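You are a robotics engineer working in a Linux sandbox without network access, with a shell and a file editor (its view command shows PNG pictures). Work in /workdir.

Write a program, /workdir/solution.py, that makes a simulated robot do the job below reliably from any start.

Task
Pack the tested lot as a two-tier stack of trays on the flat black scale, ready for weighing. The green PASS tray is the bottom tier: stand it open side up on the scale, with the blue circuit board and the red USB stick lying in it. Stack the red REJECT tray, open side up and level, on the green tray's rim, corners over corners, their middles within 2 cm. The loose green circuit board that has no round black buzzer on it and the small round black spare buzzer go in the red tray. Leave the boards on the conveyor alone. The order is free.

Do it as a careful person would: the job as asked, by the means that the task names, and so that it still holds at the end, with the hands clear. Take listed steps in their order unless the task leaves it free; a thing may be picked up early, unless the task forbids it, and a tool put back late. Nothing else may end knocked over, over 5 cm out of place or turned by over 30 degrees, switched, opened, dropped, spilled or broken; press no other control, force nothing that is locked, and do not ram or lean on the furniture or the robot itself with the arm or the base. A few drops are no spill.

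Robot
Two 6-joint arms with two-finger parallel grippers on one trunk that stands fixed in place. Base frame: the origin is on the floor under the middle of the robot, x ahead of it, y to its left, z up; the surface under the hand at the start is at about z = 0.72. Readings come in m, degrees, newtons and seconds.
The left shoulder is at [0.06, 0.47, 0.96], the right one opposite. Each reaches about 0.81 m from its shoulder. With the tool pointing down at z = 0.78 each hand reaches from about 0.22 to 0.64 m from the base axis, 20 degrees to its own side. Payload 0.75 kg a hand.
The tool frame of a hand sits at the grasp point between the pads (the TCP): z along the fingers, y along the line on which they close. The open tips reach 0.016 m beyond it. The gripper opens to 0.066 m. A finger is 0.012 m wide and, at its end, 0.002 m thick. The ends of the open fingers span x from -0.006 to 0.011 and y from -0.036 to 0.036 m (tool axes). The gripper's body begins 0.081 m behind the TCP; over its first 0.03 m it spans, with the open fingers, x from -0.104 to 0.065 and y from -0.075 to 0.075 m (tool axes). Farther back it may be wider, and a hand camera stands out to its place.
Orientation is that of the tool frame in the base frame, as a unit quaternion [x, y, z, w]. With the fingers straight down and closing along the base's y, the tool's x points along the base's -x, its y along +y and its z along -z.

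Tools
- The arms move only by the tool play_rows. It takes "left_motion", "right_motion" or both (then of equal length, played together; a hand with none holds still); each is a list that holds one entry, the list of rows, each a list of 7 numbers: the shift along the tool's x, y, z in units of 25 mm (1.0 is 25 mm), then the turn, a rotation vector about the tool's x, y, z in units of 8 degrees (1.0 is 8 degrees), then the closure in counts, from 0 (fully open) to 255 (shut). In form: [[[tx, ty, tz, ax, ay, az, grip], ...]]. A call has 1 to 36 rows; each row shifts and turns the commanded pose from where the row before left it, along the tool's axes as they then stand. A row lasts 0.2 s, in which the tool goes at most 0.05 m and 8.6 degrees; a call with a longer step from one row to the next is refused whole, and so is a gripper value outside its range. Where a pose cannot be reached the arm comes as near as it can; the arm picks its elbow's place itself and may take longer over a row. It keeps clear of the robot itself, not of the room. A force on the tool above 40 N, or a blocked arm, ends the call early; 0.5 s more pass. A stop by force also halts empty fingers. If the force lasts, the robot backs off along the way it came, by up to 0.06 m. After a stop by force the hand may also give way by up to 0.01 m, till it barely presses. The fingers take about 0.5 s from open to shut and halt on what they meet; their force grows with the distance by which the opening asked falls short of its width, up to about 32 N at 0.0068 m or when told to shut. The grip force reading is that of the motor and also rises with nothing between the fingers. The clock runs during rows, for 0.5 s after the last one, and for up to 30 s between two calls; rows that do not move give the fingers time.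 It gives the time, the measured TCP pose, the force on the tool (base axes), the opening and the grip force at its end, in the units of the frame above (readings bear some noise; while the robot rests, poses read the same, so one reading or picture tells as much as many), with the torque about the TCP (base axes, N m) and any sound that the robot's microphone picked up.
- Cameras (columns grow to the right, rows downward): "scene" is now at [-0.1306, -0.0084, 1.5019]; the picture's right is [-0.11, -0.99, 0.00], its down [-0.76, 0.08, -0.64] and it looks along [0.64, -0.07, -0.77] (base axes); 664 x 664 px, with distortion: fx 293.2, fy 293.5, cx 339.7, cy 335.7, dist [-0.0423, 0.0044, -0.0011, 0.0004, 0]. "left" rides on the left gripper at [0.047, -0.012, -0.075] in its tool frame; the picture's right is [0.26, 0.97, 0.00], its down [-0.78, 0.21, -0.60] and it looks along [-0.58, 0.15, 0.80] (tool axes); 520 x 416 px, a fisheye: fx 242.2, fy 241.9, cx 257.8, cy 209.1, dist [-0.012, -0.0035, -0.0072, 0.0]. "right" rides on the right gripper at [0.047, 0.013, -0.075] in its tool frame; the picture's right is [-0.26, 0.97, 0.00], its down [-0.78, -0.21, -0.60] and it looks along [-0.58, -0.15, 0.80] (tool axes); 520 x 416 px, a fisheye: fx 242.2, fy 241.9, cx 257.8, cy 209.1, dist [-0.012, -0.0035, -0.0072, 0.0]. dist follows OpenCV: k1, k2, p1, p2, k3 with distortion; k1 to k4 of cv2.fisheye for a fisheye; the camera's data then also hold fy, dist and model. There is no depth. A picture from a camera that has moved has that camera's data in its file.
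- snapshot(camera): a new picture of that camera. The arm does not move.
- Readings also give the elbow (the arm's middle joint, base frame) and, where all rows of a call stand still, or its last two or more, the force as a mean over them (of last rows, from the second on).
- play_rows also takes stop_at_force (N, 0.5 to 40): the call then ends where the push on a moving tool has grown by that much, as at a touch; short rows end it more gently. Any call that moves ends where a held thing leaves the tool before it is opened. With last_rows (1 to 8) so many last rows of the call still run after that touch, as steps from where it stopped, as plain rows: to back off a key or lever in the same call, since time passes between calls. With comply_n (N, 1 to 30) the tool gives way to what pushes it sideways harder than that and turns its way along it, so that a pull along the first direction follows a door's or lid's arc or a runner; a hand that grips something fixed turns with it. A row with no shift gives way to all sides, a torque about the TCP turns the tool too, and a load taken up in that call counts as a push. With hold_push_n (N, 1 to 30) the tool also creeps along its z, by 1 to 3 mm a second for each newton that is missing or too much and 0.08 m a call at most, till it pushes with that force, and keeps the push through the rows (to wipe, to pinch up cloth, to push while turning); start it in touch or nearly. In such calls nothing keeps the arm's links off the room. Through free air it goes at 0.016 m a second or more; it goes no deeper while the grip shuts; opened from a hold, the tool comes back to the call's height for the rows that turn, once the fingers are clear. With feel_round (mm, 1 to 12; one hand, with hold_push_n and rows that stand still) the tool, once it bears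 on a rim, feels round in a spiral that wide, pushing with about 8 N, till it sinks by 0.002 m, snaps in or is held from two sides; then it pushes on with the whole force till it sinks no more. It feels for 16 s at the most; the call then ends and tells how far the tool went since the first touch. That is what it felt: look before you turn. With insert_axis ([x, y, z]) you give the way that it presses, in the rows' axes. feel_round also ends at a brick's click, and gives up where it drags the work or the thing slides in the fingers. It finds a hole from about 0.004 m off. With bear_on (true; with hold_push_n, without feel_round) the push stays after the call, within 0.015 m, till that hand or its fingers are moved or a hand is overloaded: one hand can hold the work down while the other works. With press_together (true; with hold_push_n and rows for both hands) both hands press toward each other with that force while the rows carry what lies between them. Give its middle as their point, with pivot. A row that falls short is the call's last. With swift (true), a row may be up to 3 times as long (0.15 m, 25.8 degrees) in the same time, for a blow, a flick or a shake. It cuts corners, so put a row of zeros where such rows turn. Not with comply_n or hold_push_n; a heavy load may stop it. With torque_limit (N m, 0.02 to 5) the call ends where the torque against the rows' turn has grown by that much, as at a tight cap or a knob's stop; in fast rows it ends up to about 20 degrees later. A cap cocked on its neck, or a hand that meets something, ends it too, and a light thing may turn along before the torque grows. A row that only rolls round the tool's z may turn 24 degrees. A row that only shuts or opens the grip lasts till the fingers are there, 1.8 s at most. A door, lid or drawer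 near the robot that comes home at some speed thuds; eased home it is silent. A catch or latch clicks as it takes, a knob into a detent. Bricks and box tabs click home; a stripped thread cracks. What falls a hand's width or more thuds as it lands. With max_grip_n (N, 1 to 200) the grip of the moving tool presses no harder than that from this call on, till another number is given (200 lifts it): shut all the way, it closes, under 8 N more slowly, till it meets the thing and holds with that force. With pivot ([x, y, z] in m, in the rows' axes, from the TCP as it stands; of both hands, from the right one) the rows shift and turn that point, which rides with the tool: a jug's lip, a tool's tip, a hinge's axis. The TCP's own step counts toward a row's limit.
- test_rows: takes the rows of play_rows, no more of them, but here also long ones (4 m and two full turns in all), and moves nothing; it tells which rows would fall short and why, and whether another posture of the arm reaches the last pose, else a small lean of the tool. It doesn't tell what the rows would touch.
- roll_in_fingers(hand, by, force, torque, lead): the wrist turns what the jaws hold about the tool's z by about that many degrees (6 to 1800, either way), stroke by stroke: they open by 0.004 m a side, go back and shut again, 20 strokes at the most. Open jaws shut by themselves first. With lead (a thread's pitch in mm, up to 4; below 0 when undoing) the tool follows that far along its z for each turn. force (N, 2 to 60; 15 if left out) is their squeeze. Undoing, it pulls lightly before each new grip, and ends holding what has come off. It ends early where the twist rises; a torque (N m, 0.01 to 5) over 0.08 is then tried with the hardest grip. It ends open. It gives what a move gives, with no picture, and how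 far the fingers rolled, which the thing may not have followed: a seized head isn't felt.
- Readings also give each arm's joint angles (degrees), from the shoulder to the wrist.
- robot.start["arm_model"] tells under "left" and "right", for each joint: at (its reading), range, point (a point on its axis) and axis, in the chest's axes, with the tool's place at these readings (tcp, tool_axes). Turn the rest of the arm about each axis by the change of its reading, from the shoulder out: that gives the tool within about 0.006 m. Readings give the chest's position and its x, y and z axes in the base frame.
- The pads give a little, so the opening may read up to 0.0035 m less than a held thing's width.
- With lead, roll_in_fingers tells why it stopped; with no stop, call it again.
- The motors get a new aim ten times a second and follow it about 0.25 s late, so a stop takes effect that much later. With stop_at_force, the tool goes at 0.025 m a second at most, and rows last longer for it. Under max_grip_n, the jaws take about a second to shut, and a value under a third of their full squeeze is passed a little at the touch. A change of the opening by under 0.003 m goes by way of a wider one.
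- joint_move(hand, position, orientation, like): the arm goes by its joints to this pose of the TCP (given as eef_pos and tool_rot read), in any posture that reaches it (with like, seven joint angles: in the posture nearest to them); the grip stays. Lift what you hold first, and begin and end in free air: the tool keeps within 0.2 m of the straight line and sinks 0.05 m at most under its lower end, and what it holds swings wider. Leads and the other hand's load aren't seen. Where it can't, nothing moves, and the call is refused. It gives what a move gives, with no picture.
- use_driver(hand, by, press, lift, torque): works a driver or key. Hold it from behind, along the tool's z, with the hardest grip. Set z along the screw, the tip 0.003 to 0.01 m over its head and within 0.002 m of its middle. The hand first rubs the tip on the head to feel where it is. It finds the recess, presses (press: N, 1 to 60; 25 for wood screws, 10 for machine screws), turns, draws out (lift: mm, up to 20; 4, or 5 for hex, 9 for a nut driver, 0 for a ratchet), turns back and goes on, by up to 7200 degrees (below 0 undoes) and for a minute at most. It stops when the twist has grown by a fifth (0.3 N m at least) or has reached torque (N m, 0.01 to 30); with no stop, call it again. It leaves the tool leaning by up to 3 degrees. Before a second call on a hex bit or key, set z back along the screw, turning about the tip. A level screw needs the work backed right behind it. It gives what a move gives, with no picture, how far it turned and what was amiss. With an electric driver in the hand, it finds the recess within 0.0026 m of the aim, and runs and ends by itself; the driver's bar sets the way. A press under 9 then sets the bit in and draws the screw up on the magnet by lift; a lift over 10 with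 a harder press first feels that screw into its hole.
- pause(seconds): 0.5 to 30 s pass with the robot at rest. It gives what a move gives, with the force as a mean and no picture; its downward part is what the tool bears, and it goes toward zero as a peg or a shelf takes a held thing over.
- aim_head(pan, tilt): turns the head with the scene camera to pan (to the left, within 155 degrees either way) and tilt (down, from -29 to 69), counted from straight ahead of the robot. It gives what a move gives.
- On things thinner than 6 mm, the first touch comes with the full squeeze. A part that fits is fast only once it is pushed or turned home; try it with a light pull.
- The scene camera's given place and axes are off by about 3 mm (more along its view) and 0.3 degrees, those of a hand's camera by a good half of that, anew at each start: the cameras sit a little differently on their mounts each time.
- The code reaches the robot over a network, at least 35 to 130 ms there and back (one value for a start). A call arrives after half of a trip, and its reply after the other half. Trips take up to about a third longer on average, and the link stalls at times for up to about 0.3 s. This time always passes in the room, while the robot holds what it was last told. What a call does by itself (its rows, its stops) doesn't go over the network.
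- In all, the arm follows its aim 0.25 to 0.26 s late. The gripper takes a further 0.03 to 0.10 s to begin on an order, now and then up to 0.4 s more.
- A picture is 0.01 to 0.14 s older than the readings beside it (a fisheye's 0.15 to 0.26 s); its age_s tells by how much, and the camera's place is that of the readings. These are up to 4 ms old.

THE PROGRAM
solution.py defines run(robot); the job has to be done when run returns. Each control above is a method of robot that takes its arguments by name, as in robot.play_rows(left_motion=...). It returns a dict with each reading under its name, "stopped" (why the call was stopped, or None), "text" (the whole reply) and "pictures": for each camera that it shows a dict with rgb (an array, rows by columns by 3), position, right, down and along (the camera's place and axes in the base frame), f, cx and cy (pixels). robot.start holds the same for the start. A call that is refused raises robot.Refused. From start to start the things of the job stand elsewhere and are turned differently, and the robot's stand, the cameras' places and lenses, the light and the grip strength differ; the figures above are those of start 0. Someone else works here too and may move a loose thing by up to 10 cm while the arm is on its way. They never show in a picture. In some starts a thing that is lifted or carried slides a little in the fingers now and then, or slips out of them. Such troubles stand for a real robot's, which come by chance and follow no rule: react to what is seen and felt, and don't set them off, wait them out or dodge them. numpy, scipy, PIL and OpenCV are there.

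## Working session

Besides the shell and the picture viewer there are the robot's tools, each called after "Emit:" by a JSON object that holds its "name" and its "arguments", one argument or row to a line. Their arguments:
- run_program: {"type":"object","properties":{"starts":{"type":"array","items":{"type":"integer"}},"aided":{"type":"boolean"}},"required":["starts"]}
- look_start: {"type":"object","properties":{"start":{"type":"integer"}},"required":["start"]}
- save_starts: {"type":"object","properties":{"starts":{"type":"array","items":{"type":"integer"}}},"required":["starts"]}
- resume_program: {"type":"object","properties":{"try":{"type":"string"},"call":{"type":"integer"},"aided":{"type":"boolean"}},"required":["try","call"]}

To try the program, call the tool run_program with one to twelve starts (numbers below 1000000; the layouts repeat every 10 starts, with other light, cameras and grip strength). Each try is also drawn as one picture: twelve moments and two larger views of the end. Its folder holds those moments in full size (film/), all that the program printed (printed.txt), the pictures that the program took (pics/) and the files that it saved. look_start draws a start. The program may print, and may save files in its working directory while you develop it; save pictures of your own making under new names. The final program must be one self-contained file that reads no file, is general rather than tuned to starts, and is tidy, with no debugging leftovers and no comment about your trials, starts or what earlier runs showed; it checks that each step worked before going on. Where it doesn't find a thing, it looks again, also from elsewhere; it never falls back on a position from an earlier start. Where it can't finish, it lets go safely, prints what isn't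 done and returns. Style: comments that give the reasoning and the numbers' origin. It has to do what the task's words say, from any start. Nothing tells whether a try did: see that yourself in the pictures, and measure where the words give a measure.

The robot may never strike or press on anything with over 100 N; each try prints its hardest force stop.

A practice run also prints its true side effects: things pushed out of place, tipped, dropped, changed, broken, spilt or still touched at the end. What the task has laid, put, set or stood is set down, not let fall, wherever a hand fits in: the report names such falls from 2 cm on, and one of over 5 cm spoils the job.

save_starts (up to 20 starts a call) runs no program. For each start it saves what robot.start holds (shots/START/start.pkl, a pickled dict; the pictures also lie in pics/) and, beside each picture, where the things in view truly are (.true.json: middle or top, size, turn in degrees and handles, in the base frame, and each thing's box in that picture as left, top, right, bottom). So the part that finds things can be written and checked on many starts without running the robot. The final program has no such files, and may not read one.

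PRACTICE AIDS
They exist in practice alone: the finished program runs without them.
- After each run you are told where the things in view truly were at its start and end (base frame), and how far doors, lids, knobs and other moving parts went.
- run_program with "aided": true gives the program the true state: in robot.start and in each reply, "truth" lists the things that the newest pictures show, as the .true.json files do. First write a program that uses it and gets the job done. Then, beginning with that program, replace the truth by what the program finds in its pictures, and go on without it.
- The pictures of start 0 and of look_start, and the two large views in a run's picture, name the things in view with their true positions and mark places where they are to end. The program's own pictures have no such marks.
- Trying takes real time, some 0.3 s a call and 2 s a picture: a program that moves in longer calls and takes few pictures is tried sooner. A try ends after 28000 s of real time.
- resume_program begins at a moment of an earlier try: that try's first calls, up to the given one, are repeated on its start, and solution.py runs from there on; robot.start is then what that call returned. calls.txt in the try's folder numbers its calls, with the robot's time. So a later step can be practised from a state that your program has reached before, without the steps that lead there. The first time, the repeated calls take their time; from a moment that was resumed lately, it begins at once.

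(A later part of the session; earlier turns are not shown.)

Emit:
{"name": "run_program", "arguments": {
  "starts": [140000,140111,140222,140333,140444,140555,140666,140777,140888,140999]
}}

```text
start 140000: the program ran to its end; ended at 401 s after 245 calls; force stops 0; side effects: none; picture: runs/073_start140000/film.png
truly, at the start (base frame, m): pass tray middle [0.38, 0.102, 0.737], turned -90.0 degrees; kitchen scale pan top [0.428, -0.098, 0.738], turned -90.0 degrees; circuit board middle [0.546, 0.141, 0.727], turned -89.0 degrees; pass tray top [0.38, 0.102, 0.723], turned -90.0 degrees; usb stick middle [0.474, -0.226, 0.724], turned 5.0 degrees; reject tray middle [0.378, -0.402, 0.737], turned -90.0 degrees; circuit board without a buzzer middle [0.337, 0.368, 0.726], turned -82.0 degrees; reject tray top [0.378, -0.402, 0.723], turned -90.0 degrees; spare buzzer middle [0.612, -0.239, 0.725], turned -11.0 degrees; kitchen scale tare button middle [0.324, -0.153, 0.739], slid to -0.0 (shut 0.0, open 0.002); kitchen scale middle [0.41, -0.098, 0.729], turned -90.0 degrees; number five board carrier middle [0.63, -0.048, 0.733], turned 0.0 degrees; right switch lead middle [0.774, -0.233, 0.853]; black stop button middle [0.6, 0.33, 0.779], slid to -0.0 (shut 0.0, open 0.005); right cylinder cable middle [0.782, -0.191, 0.851]
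truly, at the end (base frame, m): pass tray middle [0.427, -0.088, 0.755], turned -87.0 degrees; kitchen scale pan top [0.428, -0.098, 0.738], turned -90.0 degrees; pass tray top [0.427, -0.088, 0.741], turned -87.0 degrees; reject tray middle [0.428, -0.087, 0.79], turned 93.0 degrees; circuit board without a buzzer middle [0.429, -0.071, 0.783], turned 3.0 degrees; reject tray top [0.428, -0.087, 0.776], turned 93.0 degrees; spare buzzer middle [0.444, -0.128, 0.782], turned -37.0 degrees; kitchen scale tare button middle [0.324, -0.153, 0.739], slid to -0.0 (shut 0.0, open 0.002); station selector middle [0.6, 0.455, 0.784], turned to 60.0 degrees (shut 0.0, open 120.0); green start button middle [0.6, 0.39, 0.779], slid to -0.0 (shut 0.0, open 0.005); speed dial middle [0.6, 0.525, 0.784], turned to 60.0 degrees (shut 0.0, open 120.0); black stop button middle [0.6, 0.33, 0.779], slid to -0.0 (shut 0.0, open 0.005); kitchen scale middle [0.41, -0.098, 0.729], turned -90.0 degrees; direction switch middle [0.6, 0.595, 0.784], turned to 90.0 degrees (shut 0.0, open 90.0)
truly, parts that move: kitchen scale tare button slides from 0 (shut) to 2 (open) mm: -0 at the start, -0 to -0 on the way, -0 at the end; black stop button slides from 0 (shut) to 5 (open) mm: -0 at the start, -0 to -0 on the way, -0 at the end; station selector turns from 0 (shut) to 120 (open) degrees: 60 at the start, 60 to 60 on the way, 60 at the end; green start button slides from 0 (shut) to 5 (open) mm: -0 at the start, -0 to -0 on the way, -0 at the end; speed dial turns from 0 (shut) to 120 (open) degrees: 60 at the start, 60 to 60 on the way, 60 at the end; direction switch turns from 0 (shut) to 90 (open) degrees: 90 at the start, 90 to 90 on the way, 90 at the end; main switch turns from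 0 (shut) to 90 (open) degrees: 90 at the start, 90 to 90 on the way, 90 at the end; red emergency stop slides from 0 (shut) to 8 (open) mm: 0 at the start, 0 to 0 on the way, 0 at the end

start 140111: the program ran to its end; ended at 395 s after 220 calls; force stops 0; side effects: none; picture: runs/073_start140111/film.png
truly, at the start (base frame, m): pass tray middle [0.354, 0.275, 0.737], turned -91.0 degrees; kitchen scale pan top [0.428, 0.056, 0.738], turned -90.0 degrees; circuit board middle [0.486, 0.192, 0.727], turned 86.0 degrees; pass tray top [0.354, 0.275, 0.723], turned -91.0 degrees; usb stick middle [0.46, -0.325, 0.724], turned -70.0 degrees; reject tray middle [0.35, -0.175, 0.737], turned -90.0 degrees; circuit board without a buzzer middle [0.341, 0.479, 0.726], turned 156.0 degrees; reject tray top [0.35, -0.175, 0.723], turned -90.0 degrees; black stop button middle [0.6, 0.33, 0.779], slid to -0.0 (shut 0.0, open 0.005); green start button middle [0.6, 0.39, 0.779], slid to -0.0 (shut 0.0, open 0.005); kitchen scale tare button middle [0.324, 0.001, 0.739], slid to -0.0 (shut 0.0, open 0.002); station selector middle [0.6, 0.455, 0.784], turned to 60.0 degrees (shut 0.0, open 120.0); kitchen scale middle [0.41, 0.056, 0.729], turned -90.0 degrees; red emergency stop middle [0.695, 0.335, 0.799], slid to 0.0 (shut 0.0, open 0.008); speed dial middle [0.6, 0.525, 0.784], turned to 60.0 degrees (shut 0.0, open 120.0); direction switch middle [0.6, 0.595, 0.784], turned to 90.0 degrees (shut 0.0, open 90.0)
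truly, at the end (base frame, m): pass tray middle [0.428, 0.058, 0.755], turned -91.0 degrees; kitchen scale pan top [0.428, 0.056, 0.738], turned -90.0 degrees; pass tray top [0.428, 0.058, 0.741], turned -91.0 degrees; usb stick middle [0.423, 0.015, 0.746], turned -1.0 degrees; reject tray middle [0.428, 0.06, 0.79], turned -90.0 degrees; circuit board without a buzzer middle [0.431, 0.08, 0.783], turned 0.0 degrees; reject tray top [0.428, 0.06, 0.776], turned -90.0 degrees; spare buzzer middle [0.42, 0.019, 0.782], turned -17.0 degrees; station selector middle [0.6, 0.455, 0.784], turned to 60.0 degrees (shut 0.0, open 120.0); green start button middle [0.6, 0.39, 0.779], slid to -0.0 (shut 0.0, open 0.005); speed dial middle [0.6, 0.525, 0.784], turned to 60.0 degrees (shut 0.0, open 120.0); black stop button middle [0.6, 0.33, 0.779], slid to -0.0 (shut 0.0, open 0.005); direction switch middle [0.6, 0.595, 0.784], turned to 90.0 degrees (shut 0.0, open 90.0)
truly, parts that move: black stop button slides from 0 (shut) to 5 (open) mm: -0 at the start, -0 to -0 on the way, -0 at the end; green start button slides from 0 (shut) to 5 (open) mm: -0 at the start, -0 to -0 on the way, -0 at the end; kitchen scale tare button slides from 0 (shut) to 2 (open) mm: -0 at the start, -0 to -0 on the way, -0 at the end; station selector turns from 0 (shut) to 120 (open) degrees: 60 at the start, 60 to 60 on the way, 60 at the end; red emergency stop slides from 0 (shut) to 8 (open) mm: 0 at the start, 0 to 0 on the way, 0 at the end; speed dial turns from 0 (shut) to 120 (open) degrees: 60 at the start, 60 to 60 on the way, 60 at the end; direction switch turns from 0 (shut) to 90 (open) degrees: 90 at the start, 90 to 90 on the way, 90 at the end; main switch turns from 0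 (shut) to 90 (open) degrees: 90 at the start, 90 to 90 on the way, 90 at the end

start 140222: the program ran to its end; ended at 374 s after 214 calls; force stops 0; side effects: none; picture: runs/073_start140222/film.png
truly, at the start (base frame, m): pass tray middle [0.294, 0.134, 0.737], turned -89.0 degrees; kitchen scale pan top [0.378, -0.082, 0.738], turned -90.0 degrees; circuit board middle [0.457, 0.101, 0.727], turned 148.0 degrees; pass tray top [0.294, 0.134, 0.723], turned -89.0 degrees; usb stick middle [0.575, -0.283, 0.724], turned -105.0 degrees; reject tray middle [0.365, -0.406, 0.737], turned -90.0 degrees; circuit board without a buzzer middle [0.407, 0.346, 0.726], turned -90.0 degrees; reject tray top [0.365, -0.406, 0.723], turned -90.0 degrees; black stop button middle [0.55, 0.28, 0.779], slid to -0.0 (shut 0.0, open 0.005); kitchen scale tare button middle [0.274, -0.137, 0.739], slid to -0.0 (shut 0.0, open 0.002); kitchen scale middle [0.36, -0.082, 0.729], turned -90.0 degrees; green start button middle [0.55, 0.34, 0.779], slid to -0.0 (shut 0.0, open 0.005); number five board carrier middle [0.58, -0.032, 0.733], turned 0.0 degrees; red emergency stop middle [0.645, 0.285, 0.799], slid to 0.0 (shut 0.0, open 0.008); left switch lead middle [0.724, 0.217, 0.853]; station selector middle [0.55, 0.405, 0.784], turned to 60.0 degrees (shut 0.0, open 120.0)
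truly, at the end (base frame, m): pass tray middle [0.376, -0.08, 0.755], turned -88.0 degrees; kitchen scale pan top [0.378, -0.082, 0.738], turned -90.0 degrees; pass tray top [0.376, -0.08, 0.741], turned -88.0 degrees; reject tray middle [0.376, -0.079, 0.79], turned 92.0 degrees; circuit board without a buzzer middle [0.376, -0.06, 0.783], turned -179.0 degrees; reject tray top [0.376, -0.079, 0.776], turned 92.0 degrees; spare buzzer middle [0.388, -0.12, 0.782], turned -96.0 degrees; station selector middle [0.55, 0.405, 0.784], turned to 60.0 degrees (shut 0.0, open 120.0); speed dial middle [0.55, 0.475, 0.784], turned to 60.0 degrees (shut 0.0, open 120.0); green start button middle [0.55, 0.34, 0.779], slid to -0.0 (shut 0.0, open 0.005); direction switch middle [0.55, 0.545, 0.784], turned to 90.0 degrees (shut 0.0, open 90.0); kitchen scale tare button middle [0.274, -0.137, 0.739], slid to -0.0 (shut 0.0, open 0.002); black stop button middle [0.55, 0.28, 0.779], slid to -0.0 (shut 0.0, open 0.005); kitchen scale middle [0.36, -0.082, 0.729], turned -90.0 degrees; red emergency stop middle [0.645, 0.285, 0.799], slid to 0.0 (shut 0.0, open 0.008); blue spot switch middle [0.645, 0.615, 0.784], turned to 90.0 degrees (shut 0.0, open 90.0)
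truly, parts that move: black stop button slides from 0 (shut) to 5 (open) mm: -0 at the start, -0 to -0 on the way, -0 at the end; kitchen scale tare button slides from 0 (shut) to 2 (open) mm: -0 at the start, -0 to -0 on the way, -0 at the end; green start button slides from 0 (shut) to 5 (open) mm: -0 at the start, -0 to -0 on the way, -0 at the end; red emergency stop slides from 0 (shut) to 8 (open) mm: 0 at the start, 0 to 0 on the way, 0 at the end; station selector turns from 0 (shut) to 120 (open) degrees: 60 at the start, 60 to 60 on the way, 60 at the end; speed dial turns from 0 (shut) to 120 (open) degrees: 60 at the start, 60 to 60 on the way, 60 at the end; direction switch turns from 0 (shut) to 90 (open) degrees: 90 at the start, 90 to 90 on the way, 90 at the end; main switch turns from 0 (shut) to 90 (open) degrees: 90 at the start, 90 to 90 on the way, 90 at the end

start 140333: the program ran to its end; ended at 501 s after 273 calls; force stops 0; side effects: none; picture: runs/073_start140333/film.png
truly, at the start (base frame, m): pass tray middle [0.294, 0.219, 0.737], turned 76.0 degrees; kitchen scale pan top [0.378, 0.023, 0.738], turned -90.0 degrees; circuit board middle [0.45, 0.228, 0.727], turned 155.0 degrees; pass tray top [0.294, 0.219, 0.723], turned 76.0 degrees; usb stick middle [0.375, -0.301, 0.724], turned 65.0 degrees; reject tray middle [0.3, -0.158, 0.737], turned -90.0 degrees; circuit board without a buzzer middle [0.392, 0.421, 0.726], turned -134.0 degrees; reject tray top [0.3, -0.158, 0.723], turned -90.0 degrees; spare buzzer middle [0.562, -0.117, 0.725], turned 47.0 degrees; black stop button middle [0.55, 0.28, 0.779], slid to -0.0 (shut 0.0, open 0.005); kitchen scale tare button middle [0.274, -0.032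, 0.739], slid to -0.0 (shut 0.0, open 0.002); green start button middle [0.55, 0.34, 0.779], slid to -0.0 (shut 0.0, open 0.005); kitchen scale middle [0.36, 0.023, 0.729], turned -90.0 degrees; station selector middle [0.55, 0.405, 0.784], turned to 60.0 degrees (shut 0.0, open 120.0); red emergency stop middle [0.645, 0.285, 0.799], slid to 0.0 (shut 0.0, open 0.008); left switch lead middle [0.724, 0.217, 0.853]
truly, at the end (base frame, m): pass tray middle [0.376, 0.023, 0.755], turned 94.0 degrees; kitchen scale pan top [0.378, 0.023, 0.738], turned -90.0 degrees; pass tray top [0.376, 0.023, 0.741], turned 94.0 degrees; reject tray middle [0.376, 0.02, 0.79], turned -86.0 degrees; circuit board without a buzzer middle [0.376, 0.042, 0.783], turned -176.0 degrees; reject tray top [0.376, 0.02, 0.776], turned -86.0 degrees; spare buzzer middle [0.391, -0.017, 0.782], turned -9.0 degrees; speed dial middle [0.55, 0.475, 0.784], turned to 60.0 degrees (shut 0.0, open 120.0); station selector middle [0.55, 0.405, 0.784], turned to 60.0 degrees (shut 0.0, open 120.0); direction switch middle [0.55, 0.545, 0.784], turned to 90.0 degrees (shut 0.0, open 90.0); green start button middle [0.55, 0.34, 0.779], slid to -0.0 (shut 0.0, open 0.005); black stop button middle [0.55, 0.28, 0.779], slid to -0.0 (shut 0.0, open 0.005); kitchen scale tare button middle [0.274, -0.032, 0.739], slid to -0.0 (shut 0.0, open 0.002); red emergency stop middle [0.645, 0.285, 0.799], slid to 0.0 (shut 0.0, open 0.008); blue spot switch middle [0.645, 0.615, 0.784], turned to 90.0 degrees (shut 0.0, open 90.0)
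truly, parts that move: black stop button slides from 0 (shut) to 5 (open) mm: -0 at the start, -0 to -0 on the way, -0 at the end; kitchen scale tare button slides from 0 (shut) to 2 (open) mm: -0 at the start, -0 to -0 on the way, -0 at the end; green start button slides from 0 (shut) to 5 (open) mm: -0 at the start, -0 to -0 on the way, -0 at the end; station selector turns from 0 (shut) to 120 (open) degrees: 60 at the start, 60 to 60 on the way, 60 at the end; red emergency stop slides from 0 (shut) to 8 (open) mm: 0 at the start, 0 to 0 on the way, 0 at the end; speed dial turns from 0 (shut) to 120 (open) degrees: 60 at the start, 60 to 60 on the way, 60 at the end; direction switch turns from 0 (shut) to 90 (open) degrees: 90 at the start, 90 to 90 on the way, 90 at the end; main switch turns from 0 (shut) to 90 (open) degrees: 90 at the start, 90 to 90 on the way, 90 at the end
Trying again, as a move was stopped in row 3 (left hand): the held thing left the tool; the commanded pose is now the measured one.

start 140444: the program ran to its end; ended at 422 s after 251 calls; force stops 0; side effects: none; picture: runs/073_start140444/film.png
truly, at the start (base frame, m): pass tray middle [0.38, 0.154, 0.737], turned -90.0 degrees; kitchen scale pan top [0.428, -0.046, 0.738], turned -90.0 degrees; circuit board middle [0.495, 0.171, 0.727], turned 0.0 degrees; pass tray top [0.38, 0.154, 0.723], turned -90.0 degrees; usb stick middle [0.571, -0.342, 0.724], turned 155.0 degrees; reject tray middle [0.36, -0.314, 0.737], turned -90.0 degrees; circuit board without a buzzer middle [0.414, 0.321, 0.726], turned 144.0 degrees; reject tray top [0.36, -0.314, 0.723], turned -90.0 degrees; spare buzzer middle [0.55, -0.109, 0.725], turned -87.0 degrees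; kitchen scale tare button middle [0.324, -0.101, 0.739], slid to -0.0 (shut 0.0, open 0.002); kitchen scale middle [0.41, -0.046, 0.729], turned -90.0 degrees; black stop button middle [0.6, 0.33, 0.779], slid to -0.0 (shut 0.0, open 0.005); green start button middle [0.6, 0.39, 0.779], slid to -0.0 (shut 0.0, open 0.005); number five board carrier middle [0.63, 0.004, 0.733], turned 0.0 degrees; red emergency stop middle [0.695, 0.335, 0.799], slid to 0.0 (shut 0.0, open 0.008); station selector middle [0.6, 0.455, 0.784], turned to 60.0 degrees (shut 0.0, open 120.0)
truly, at the end (base frame, m): pass tray middle [0.422, -0.046, 0.755], turned -90.0 degrees; kitchen scale pan top [0.428, -0.046, 0.738], turned -90.0 degrees; pass tray top [0.422, -0.046, 0.741], turned -90.0 degrees; reject tray middle [0.424, -0.045, 0.79], turned 89.0 degrees; circuit board without a buzzer middle [0.422, -0.061, 0.783], turned 179.0 degrees; reject tray top [0.424, -0.045, 0.776], turned 89.0 degrees; spare buzzer middle [0.412, -0.002, 0.782], turned 1.0 degrees; station selector middle [0.6, 0.455, 0.784], turned to 60.0 degrees (shut 0.0, open 120.0); kitchen scale tare button middle [0.324, -0.101, 0.739], slid to -0.0 (shut 0.0, open 0.002); green start button middle [0.6, 0.39, 0.779], slid to -0.0 (shut 0.0, open 0.005); speed dial middle [0.6, 0.525, 0.784], turned to 60.0 degrees (shut 0.0, open 120.0); black stop button middle [0.6, 0.33, 0.779], slid to -0.0 (shut 0.0, open 0.005); direction switch middle [0.6, 0.595, 0.784], turned to 90.0 degrees (shut 0.0, open 90.0); kitchen scale middle [0.41, -0.046, 0.729], turned -90.0 degrees
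truly, parts that move: kitchen scale tare button slides from 0 (shut) to 2 (open) mm: -0 at the start, -0 to -0 on the way, -0 at the end; black stop button slides from 0 (shut) to 5 (open) mm: -0 at the start, -0 to -0 on the way, -0 at the end; green start button slides from 0 (shut) to 5 (open) mm: -0 at the start, -0 to -0 on the way, -0 at the end; red emergency stop slides from 0 (shut) to 8 (open) mm: 0 at the start, 0 to 0 on the way, 0 at the end; station selector turns from 0 (shut) to 120 (open) degrees: 60 at the start, 60 to 60 on the way, 60 at the end; speed dial turns from 0 (shut) to 120 (open) degrees: 60 at the start, 60 to 60 on the way, 60 at the end; direction switch turns from 0 (shut) to 90 (open) degrees: 90 at the start, 90 to 90 on the way, 90 at the end; main switch turns from 0 (shut) to 90 (open) degrees: 90 at the start, 90 to 90 on the way, 90 at the end
Trying again, as a move was stopped in row 8 (left hand): the held thing left the tool; the commanded pose is now the measured one.

start 140555: the program ran to its end; ended at 376 s after 208 calls; force stops 0; side effects: none; picture: runs/073_start140555/film.png
truly, at the start (base frame, m): pass tray middle [0.304, 0.098, 0.737], turned -175.0 degrees; kitchen scale pan top [0.378, -0.09, 0.738], turned -90.0 degrees; circuit board middle [0.526, 0.157, 0.727], turned 91.0 degrees; pass tray top [0.304, 0.098, 0.723], turned -175.0 degrees; usb stick middle [0.496, -0.336, 0.724], turned -40.0 degrees; reject tray middle [0.331, -0.336, 0.737], turned -90.0 degrees; circuit board without a buzzer middle [0.305, 0.235, 0.726], turned -52.0 degrees; reject tray top [0.331, -0.336, 0.723], turned -90.0 degrees; spare buzzer middle [0.45, -0.24, 0.725], turned 177.0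 degrees; kitchen scale tare button middle [0.274, -0.145, 0.739], slid to -0.0 (shut 0.0, open 0.002); kitchen scale middle [0.36, -0.09, 0.729], turned -90.0 degrees; black stop button middle [0.55, 0.33, 0.779], slid to -0.0 (shut 0.0, open 0.005); right switch lead middle [0.724, -0.233, 0.853]; number five board carrier middle [0.58, -0.04, 0.733], turned 0.0 degrees; right cylinder cable middle [0.732, -0.191, 0.851]; green start button middle [0.55, 0.39, 0.779], slid to -0.0 (shut 0.0, open 0.005)
truly, at the end (base frame, m): pass tray middle [0.375, -0.085, 0.755], turned 90.0 degrees; kitchen scale pan top [0.378, -0.09, 0.738], turned -90.0 degrees; pass tray top [0.375, -0.085, 0.741], turned 90.0 degrees; reject tray middle [0.377, -0.086, 0.79], turned -89.0 degrees; circuit board without a buzzer middle [0.371, -0.072, 0.783], turned -1.0 degrees; reject tray top [0.377, -0.086, 0.776], turned -89.0 degrees; spare buzzer middle [0.366, -0.128, 0.782], turned -148.0 degrees; station selector middle [0.55, 0.455, 0.784], turned to 60.0 degrees (shut 0.0, open 120.0); green start button middle [0.55, 0.39, 0.779], slid to -0.0 (shut 0.0, open 0.005); kitchen scale tare button middle [0.274, -0.145, 0.739], slid to -0.0 (shut 0.0, open 0.002); speed dial middle [0.55, 0.525, 0.784], turned to 60.0 degrees (shut 0.0, open 120.0); black stop button middle [0.55, 0.33, 0.779], slid to -0.0 (shut 0.0, open 0.005); direction switch middle [0.55, 0.595, 0.784], turned to 90.0 degrees (shut 0.0, open 90.0); kitchen scale middle [0.36, -0.09, 0.729], turned -90.0 degrees; red emergency stop middle [0.645, 0.335, 0.799], slid to 0.0 (shut 0.0, open 0.008)
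truly, parts that move: kitchen scale tare button slides from 0 (shut) to 2 (open) mm: -0 at the start, -0 to -0 on the way, -0 at the end; black stop button slides from 0 (shut) to 5 (open) mm: -0 at the start, -0 to -0 on the way, -0 at the end; green start button slides from 0 (shut) to 5 (open) mm: -0 at the start, -0 to -0 on the way, -0 at the end; station selector turns from 0 (shut) to 120 (open) degrees: 60 at the start, 60 to 60 on the way, 60 at the end; speed dial turns from 0 (shut) to 120 (open) degrees: 60 at the start, 60 to 60 on the way, 60 at the end; direction switch turns from 0 (shut) to 90 (open) degrees: 90 at the start, 90 to 90 on the way, 90 at the end; main switch turns from 0 (shut) to 90 (open) degrees: 90 at the start, 90 to 90 on the way, 90 at the end; right near clamp jaw slides from 0 (shut) to 60 (open) mm: 0.3 at the start, 0.3 to 0.3 on the way, 0.3 at the end

start 140666: the program ran to its end; ended at 398 s after 217 calls; force stops 0; side effects: none; picture: runs/073_start140666/film.png
truly, at the start (base frame, m): pass tray middle [0.383, 0.231, 0.737], turned 100.0 degrees; kitchen scale pan top [0.428, 0.041, 0.738], turned -90.0 degrees; circuit board middle [0.546, 0.221, 0.727], turned 145.0 degrees; pass tray top [0.383, 0.231, 0.723], turned 100.0 degrees; usb stick middle [0.52, -0.351, 0.724], turned -8.0 degrees; reject tray middle [0.377, -0.272, 0.737], turned -90.0 degrees; circuit board without a buzzer middle [0.473, 0.396, 0.726], turned -7.0 degrees; reject tray top [0.377, -0.272, 0.723], turned -90.0 degrees; spare buzzer middle [0.526, -0.144, 0.725], turned 100.0 degrees; kitchen scale tare button middle [0.324, -0.014, 0.739], slid to -0.0 (shut 0.0, open 0.002); kitchen scale middle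 [0.41, 0.041, 0.729], turned -90.0 degrees; black stop button middle [0.6, 0.33, 0.779], slid to -0.0 (shut 0.0, open 0.005); green start button middle [0.6, 0.39, 0.779], slid to -0.0 (shut 0.0, open 0.005); station selector middle [0.6, 0.455, 0.784], turned to 60.0 degrees (shut 0.0, open 120.0); red emergency stop middle [0.695, 0.335, 0.799], slid to 0.0 (shut 0.0, open 0.008); speed dial middle [0.6, 0.525, 0.784], turned to 60.0 degrees (shut 0.0, open 120.0)
truly, at the end (base frame, m): pass tray middle [0.419, 0.04, 0.755], turned 89.0 degrees; kitchen scale pan top [0.428, 0.041, 0.738], turned -90.0 degrees; pass tray top [0.419, 0.04, 0.741], turned 89.0 degrees; reject tray middle [0.418, 0.04, 0.79], turned -90.0 degrees; circuit board without a buzzer middle [0.418, 0.061, 0.783], turned 0.0 degrees; reject tray top [0.418, 0.04, 0.776], turned -90.0 degrees; spare buzzer middle [0.406, -0.002, 0.782], turned 129.0 degrees; station selector middle [0.6, 0.455, 0.784], turned to 60.0 degrees (shut 0.0, open 120.0); green start button middle [0.6, 0.39, 0.779], slid to -0.0 (shut 0.0, open 0.005); speed dial middle [0.6, 0.525, 0.784], turned to 60.0 degrees (shut 0.0, open 120.0); black stop button middle [0.6, 0.33, 0.779], slid to -0.0 (shut 0.0, open 0.005); direction switch middle [0.6, 0.595, 0.784], turned to 90.0 degrees (shut 0.0, open 90.0); kitchen scale tare button middle [0.324, -0.014, 0.739], slid to -0.0 (shut 0.0, open 0.002)
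truly, parts that move: kitchen scale tare button slides from 0 (shut) to 2 (open) mm: -0 at the start, -0 to -0 on the way, -0 at the end; black stop button slides from 0 (shut) to 5 (open) mm: -0 at the start, -0 to -0 on the way, -0 at the end; green start button slides from 0 (shut) to 5 (open) mm: -0 at the start, -0 to -0 on the way, -0 at the end; station selector turns from 0 (shut) to 120 (open) degrees: 60 at the start, 60 to 60 on the way, 60 at the end; red emergency stop slides from 0 (shut) to 8 (open) mm: 0 at the start, 0 to 0 on the way, 0 at the end; speed dial turns from 0 (shut) to 120 (open) degrees: 60 at the start, 60 to 60 on the way, 60 at the end; direction switch turns from 0 (shut) to 90 (open) degrees: 90 at the start, 90 to 90 on the way, 90 at the end; main switch turns from 0 (shut) to 90 (open) degrees: 90 at the start, 90 to 90 on the way, 90 at the end

start 140777: the program ran to its end; ended at 382 s after 228 calls; force stops 0; side effects: none; picture: runs/073_start140777/film.png
truly, at the start (base frame, m): pass tray middle [0.363, 0.213, 0.737], turned -174.0 degrees; kitchen scale pan top [0.378, -0.116, 0.738], turned -90.0 degrees; circuit board middle [0.468, 0.099, 0.727], turned 90.0 degrees; pass tray top [0.363, 0.213, 0.723], turned -174.0 degrees; usb stick middle [0.514, -0.249, 0.724], turned -29.0 degrees; reject tray middle [0.346, -0.367, 0.737], turned -90.0 degrees; circuit board without a buzzer middle [0.368, 0.357, 0.726], turned 174.0 degrees; reject tray top [0.346, -0.367, 0.723], turned -90.0 degrees; spare buzzer middle [0.462, -0.26, 0.725], turned 29.0 degrees; black stop button middle [0.55, 0.28, 0.779], slid to -0.0 (shut 0.0, open 0.005); green start button middle [0.55, 0.34,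 0.779], slid to -0.0 (shut 0.0, open 0.005); kitchen scale tare button middle [0.274, -0.171, 0.739], slid to -0.0 (shut 0.0, open 0.002); kitchen scale middle [0.36, -0.116, 0.729], turned -90.0 degrees; red emergency stop middle [0.645, 0.285, 0.799], slid to 0.0 (shut 0.0, open 0.008); station selector middle [0.55, 0.405, 0.784], turned to 60.0 degrees (shut 0.0, open 120.0); left switch lead middle [0.724, 0.217, 0.853]
truly, at the end (base frame, m): pass tray middle [0.374, -0.117, 0.755], turned 89.0 degrees; kitchen scale pan top [0.378, -0.116, 0.738], turned -90.0 degrees; pass tray top [0.374, -0.117, 0.741], turned 89.0 degrees; reject tray middle [0.375, -0.116, 0.79], turned 90.0 degrees; circuit board without a buzzer middle [0.376, -0.098, 0.783], turned 180.0 degrees; reject tray top [0.375, -0.116, 0.776], turned 90.0 degrees; spare buzzer middle [0.362, -0.158, 0.782], turned 60.0 degrees; kitchen scale tare button middle [0.274, -0.171, 0.739], slid to -0.0 (shut 0.0, open 0.002); station selector middle [0.55, 0.405, 0.784], turned to 60.0 degrees (shut 0.0, open 120.0); speed dial middle [0.55, 0.475, 0.784], turned to 60.0 degrees (shut 0.0, open 120.0); green start button middle [0.55, 0.34, 0.779], slid to -0.0 (shut 0.0, open 0.005); direction switch middle [0.55, 0.545, 0.784], turned to 90.0 degrees (shut 0.0, open 90.0); black stop button middle [0.55, 0.28, 0.779], slid to -0.0 (shut 0.0, open 0.005); kitchen scale middle [0.36, -0.116, 0.729], turned -90.0 degrees; red emergency stop middle [0.645, 0.285, 0.799], slid to 0.0 (shut 0.0, open 0.008); blue spot switch middle [0.645, 0.615, 0.784], turned to 90.0 degrees (shut 0.0, open 90.0)
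truly, parts that move: black stop button slides from 0 (shut) to 5 (open) mm: -0 at the start, -0 to -0 on the way, -0 at the end; green start button slides from 0 (shut) to 5 (open) mm: -0 at the start, -0 to -0 on the way, -0 at the end; kitchen scale tare button slides from 0 (shut) to 2 (open) mm: -0 at the start, -0 to -0 on the way, -0 at the end; red emergency stop slides from 0 (shut) to 8 (open) mm: 0 at the start, 0 to 0 on the way, 0 at the end; station selector turns from 0 (shut) to 120 (open) degrees: 60 at the start, 60 to 60 on the way, 60 at the end; speed dial turns from 0 (shut) to 120 (open) degrees: 60 at the start, 60 to 60 on the way, 60 at the end; direction switch turns from 0 (shut) to 90 (open) degrees: 90 at the start, 90 to 90 on the way, 90 at the end; right near clamp jaw slides from 0 (shut) to 60 (open) mm: 0.3 at the start, 0.3 to 0.3 on the way, 0.3 at the end

start 140888: the program ran to its end; ended at 385 s after 217 calls; force stops 0; side effects: none; picture: runs/073_start140888/film.png
truly, at the start (base frame, m): pass tray middle [0.298, 0.158, 0.737], turned 100.0 degrees; kitchen scale pan top [0.407, -0.05, 0.738], turned -90.0 degrees; circuit board middle [0.483, 0.155, 0.727], turned 113.0 degrees; pass tray top [0.298, 0.158, 0.723], turned 100.0 degrees; usb stick middle [0.465, -0.292, 0.724], turned -174.0 degrees; reject tray middle [0.299, -0.365, 0.737], turned -90.0 degrees; circuit board without a buzzer middle [0.455, 0.359, 0.726], turned -85.0 degrees; reject tray top [0.299, -0.365, 0.723], turned -90.0 degrees; spare buzzer middle [0.537, -0.135, 0.725], turned 171.0 degrees; kitchen scale tare button middle [0.303, -0.105, 0.739], slid to -0.0 (shut 0.0, open 0.002); kitchen scale middle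 [0.389, -0.05, 0.729], turned -90.0 degrees; black stop button middle [0.55, 0.28, 0.779], slid to -0.0 (shut 0.0, open 0.005); green start button middle [0.55, 0.34, 0.779], slid to -0.0 (shut 0.0, open 0.005); number five board carrier middle [0.609, 0.0, 0.733], turned 0.0 degrees; red emergency stop middle [0.645, 0.285, 0.799], slid to 0.0 (shut 0.0, open 0.008); left switch lead middle [0.724, 0.217, 0.853]
truly, at the end (base frame, m): pass tray middle [0.393, -0.053, 0.755], turned 89.0 degrees; kitchen scale pan top [0.407, -0.05, 0.738], turned -90.0 degrees; pass tray top [0.393, -0.053, 0.741], turned 89.0 degrees; reject tray middle [0.396, -0.053, 0.79], turned 89.0 degrees; circuit board without a buzzer middle [0.396, -0.067, 0.783], turned 179.0 degrees; reject tray top [0.396, -0.053, 0.776], turned 89.0 degrees; spare buzzer middle [0.385, -0.013, 0.782], turned -130.0 degrees; station selector middle [0.55, 0.405, 0.784], turned to 60.0 degrees (shut 0.0, open 120.0); speed dial middle [0.55, 0.475, 0.784], turned to 60.0 degrees (shut 0.0, open 120.0); green start button middle [0.55, 0.34, 0.779], slid to -0.0 (shut 0.0, open 0.005); direction switch middle [0.55, 0.545, 0.784], turned to 90.0 degrees (shut 0.0, open 90.0); black stop button middle [0.55, 0.28, 0.779], slid to -0.0 (shut 0.0, open 0.005); kitchen scale tare button middle [0.303, -0.105, 0.739], slid to -0.0 (shut 0.0, open 0.002); red emergency stop middle [0.645, 0.285, 0.799], slid to 0.0 (shut 0.0, open 0.008); kitchen scale middle [0.389, -0.05, 0.729], turned -90.0 degrees; blue spot switch middle [0.645, 0.615, 0.784], turned to 90.0 degrees (shut 0.0, open 90.0)
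truly, parts that move: kitchen scale tare button slides from 0 (shut) to 2 (open) mm: -0 at the start, -0 to -0 on the way, -0 at the end; black stop button slides from 0 (shut) to 5 (open) mm: -0 at the start, -0 to -0 on the way, -0 at the end; green start button slides from 0 (shut) to 5 (open) mm: -0 at the start, -0 to -0 on the way, -0 at the end; red emergency stop slides from 0 (shut) to 8 (open) mm: 0 at the start, 0 to 0 on the way, 0 at the end; station selector turns from 0 (shut) to 120 (open) degrees: 60 at the start, 60 to 60 on the way, 60 at the end; speed dial turns from 0 (shut) to 120 (open) degrees: 60 at the start, 60 to 60 on the way, 60 at the end; direction switch turns from 0 (shut) to 90 (open) degrees: 90 at the start, 90 to 90 on the way, 90 at the end; main switch turns from 0 (shut) to 90 (open) degrees: 90 at the start, 90 to 90 on the way, 90 at the end

start 140999: the program ran to its end; ended at 374 s after 217 calls; force stops 0; side effects: none; picture: runs/073_start140999/film.png
truly, at the start (base frame, m): pass tray middle [0.347, 0.221, 0.737], turned -107.0 degrees; kitchen scale pan top [0.395, 0.0, 0.738], turned -90.0 degrees; circuit board middle [0.597, 0.196, 0.727], turned -130.0 degrees; pass tray top [0.347, 0.221, 0.723], turned -107.0 degrees; usb stick middle [0.568, -0.347, 0.724], turned 168.0 degrees; reject tray middle [0.36, -0.296, 0.737], turned -90.0 degrees; circuit board without a buzzer middle [0.477, 0.331, 0.726], turned 7.0 degrees; reject tray top [0.36, -0.296, 0.723], turned -90.0 degrees; spare buzzer middle [0.401, -0.111, 0.725], turned 0.0 degrees; kitchen scale middle [0.377, 0.0, 0.729], turned -90.0 degrees; kitchen scale tare button middle [0.291, -0.055, 0.739], slid to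 -0.0 (shut 0.0, open 0.002); black stop button middle [0.6, 0.33, 0.779], slid to -0.0 (shut 0.0, open 0.005); number five board carrier middle [0.597, 0.05, 0.733], turned 0.0 degrees; green start button middle [0.6, 0.39, 0.779], slid to -0.0 (shut 0.0, open 0.005); red emergency stop middle [0.695, 0.335, 0.799], slid to 0.0 (shut 0.0, open 0.008); station selector middle [0.6, 0.455, 0.784], turned to 60.0 degrees (shut 0.0, open 120.0)
truly, at the end (base frame, m): pass tray middle [0.394, -0.005, 0.755], turned -90.0 degrees; kitchen scale pan top [0.395, 0.0, 0.738], turned -90.0 degrees; pass tray top [0.394, -0.005, 0.741], turned -90.0 degrees; reject tray middle [0.395, -0.005, 0.79], turned -90.0 degrees; circuit board without a buzzer middle [0.399, 0.011, 0.783], turned 0.0 degrees; reject tray top [0.395, -0.005, 0.776], turned -90.0 degrees; spare buzzer middle [0.41, -0.045, 0.782], turned -3.0 degrees; station selector middle [0.6, 0.455, 0.784], turned to 60.0 degrees (shut 0.0, open 120.0); green start button middle [0.6, 0.39, 0.779], slid to -0.0 (shut 0.0, open 0.005); speed dial middle [0.6, 0.525, 0.784], turned to 60.0 degrees (shut 0.0, open 120.0); black stop button middle [0.6, 0.33, 0.779], slid to -0.0 (shut 0.0, open 0.005); direction switch middle [0.6, 0.595, 0.784], turned to 90.0 degrees (shut 0.0, open 90.0); kitchen scale tare button middle [0.291, -0.055, 0.739], slid to -0.0 (shut 0.0, open 0.002); red emergency stop middle [0.695, 0.335, 0.799], slid to 0.0 (shut 0.0, open 0.008)
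truly, parts that move: kitchen scale tare button slides from 0 (shut) to 2 (open) mm: -0 at the start, -0 to -0 on the way, -0 at the end; black stop button slides from 0 (shut) to 5 (open) mm: -0 at the start, -0 to -0 on the way, -0 at the end; green start button slides from 0 (shut) to 5 (open) mm: -0 at the start, -0 to -0 on the way, -0 at the end; red emergency stop slides from 0 (shut) to 8 (open) mm: 0 at the start, 0 to 0 on the way, 0 at the end; station selector turns from 0 (shut) to 120 (open) degrees: 60 at the start, 60 to 60 on the way, 60 at the end; speed dial turns from 0 (shut) to 120 (open) degrees: 60 at the start, 60 to 60 on the way, 60 at the end; direction switch turns from 0 (shut) to 90 (open) degrees: 90 at the start, 90 to 90 on the way, 90 at the end; main switch turns from 0 (shut) to 90 (open) degrees: 90 at the start, 90 to 90 on the way, 90 at the end
```

```bash
cd /workdir/dev && python3 proof.py 073; cp /workdir/v/a.png /workdir/v/proof073.png; cd /workdir && cmp solution.py dev/final_v9.py && echo same; wc -l solution.py
```

```text
same
1845 solution.py
```

View /workdir/v/proof073.png

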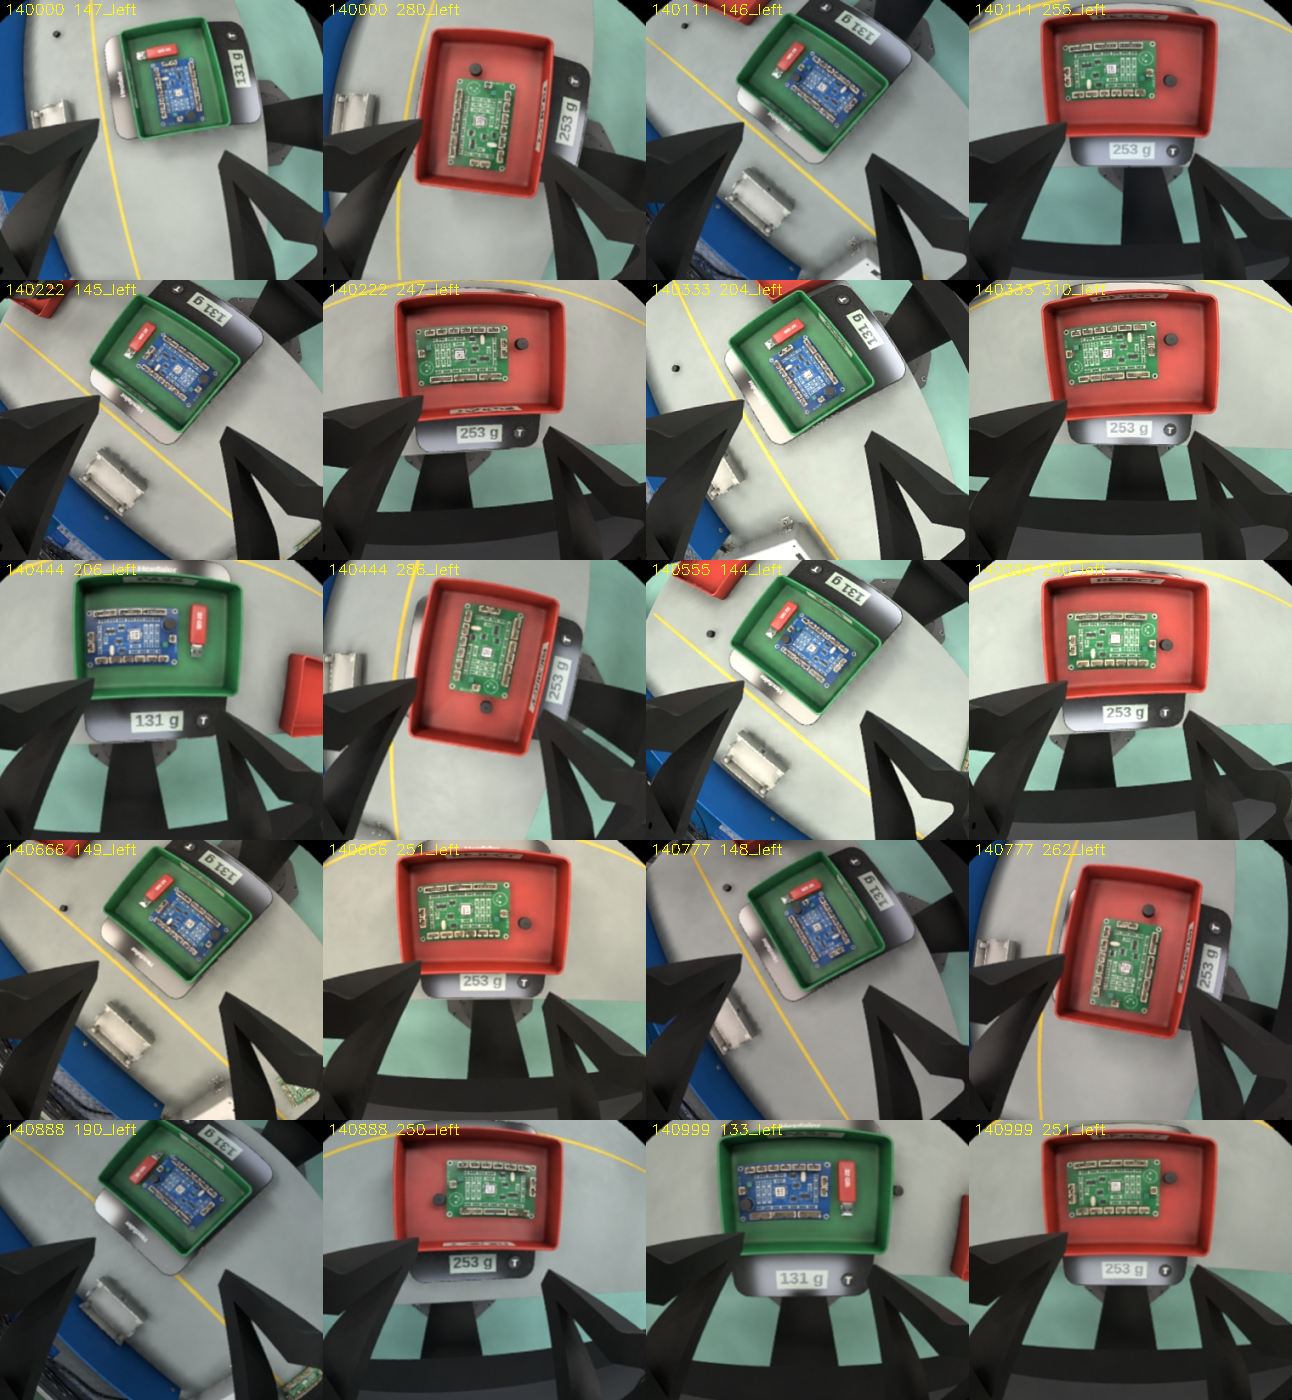

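```bash
cd /workdir/dev && cat sv.py; python3 sv.py 073_start140333 073_start140444; cp /workdir/v/a.png /workdir/v/slips073.png; for d in $(find /workdir -maxdepth 3 -type d \( -name '073_start140333' -o -name '073_start140444' \)); do echo == $d; ls $d; cat $d/printed.txt; done
```

```text
import glob,cv2,numpy as np,os,sys
rows=[]
for s in sys.argv[1:]:
    fs=sorted(glob.glob('/workdir/runs/%s/pics/*scene.png'%s))[1:]
    o=[]
    for f in fs:
        im=cv2.resize(cv2.imread(f)[250:420,130:490],None,fx=1.4,fy=1.4,interpolation=cv2.INTER_CUBIC)
        cv2.putText(im,s+' '+os.path.basename(f)[:3],(4,14),0,.5,(0,255,255),1); o.append(im)
    while len(o)%3: o.append(o[0]*0)
    rows+=[np.hstack(o[i:i+3]) for i in range(0,len(o),3)]
cv2.imwrite('/workdir/v/a.png',np.vstack(rows))
== /workdir/runs/073_start140333
calls.txt
film
film.png
pics
printed.txt
solution.py
Trying again, as a move was stopped in row 3 (left hand): the held thing left the tool; the commanded pose is now the measured one.
== /workdir/runs/073_start140444
calls.txt
film
film.png
pics
printed.txt
solution.py
Trying again, as a move was stopped in row 8 (left hand): the held thing left the tool; the commanded pose is now the measured one.
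```

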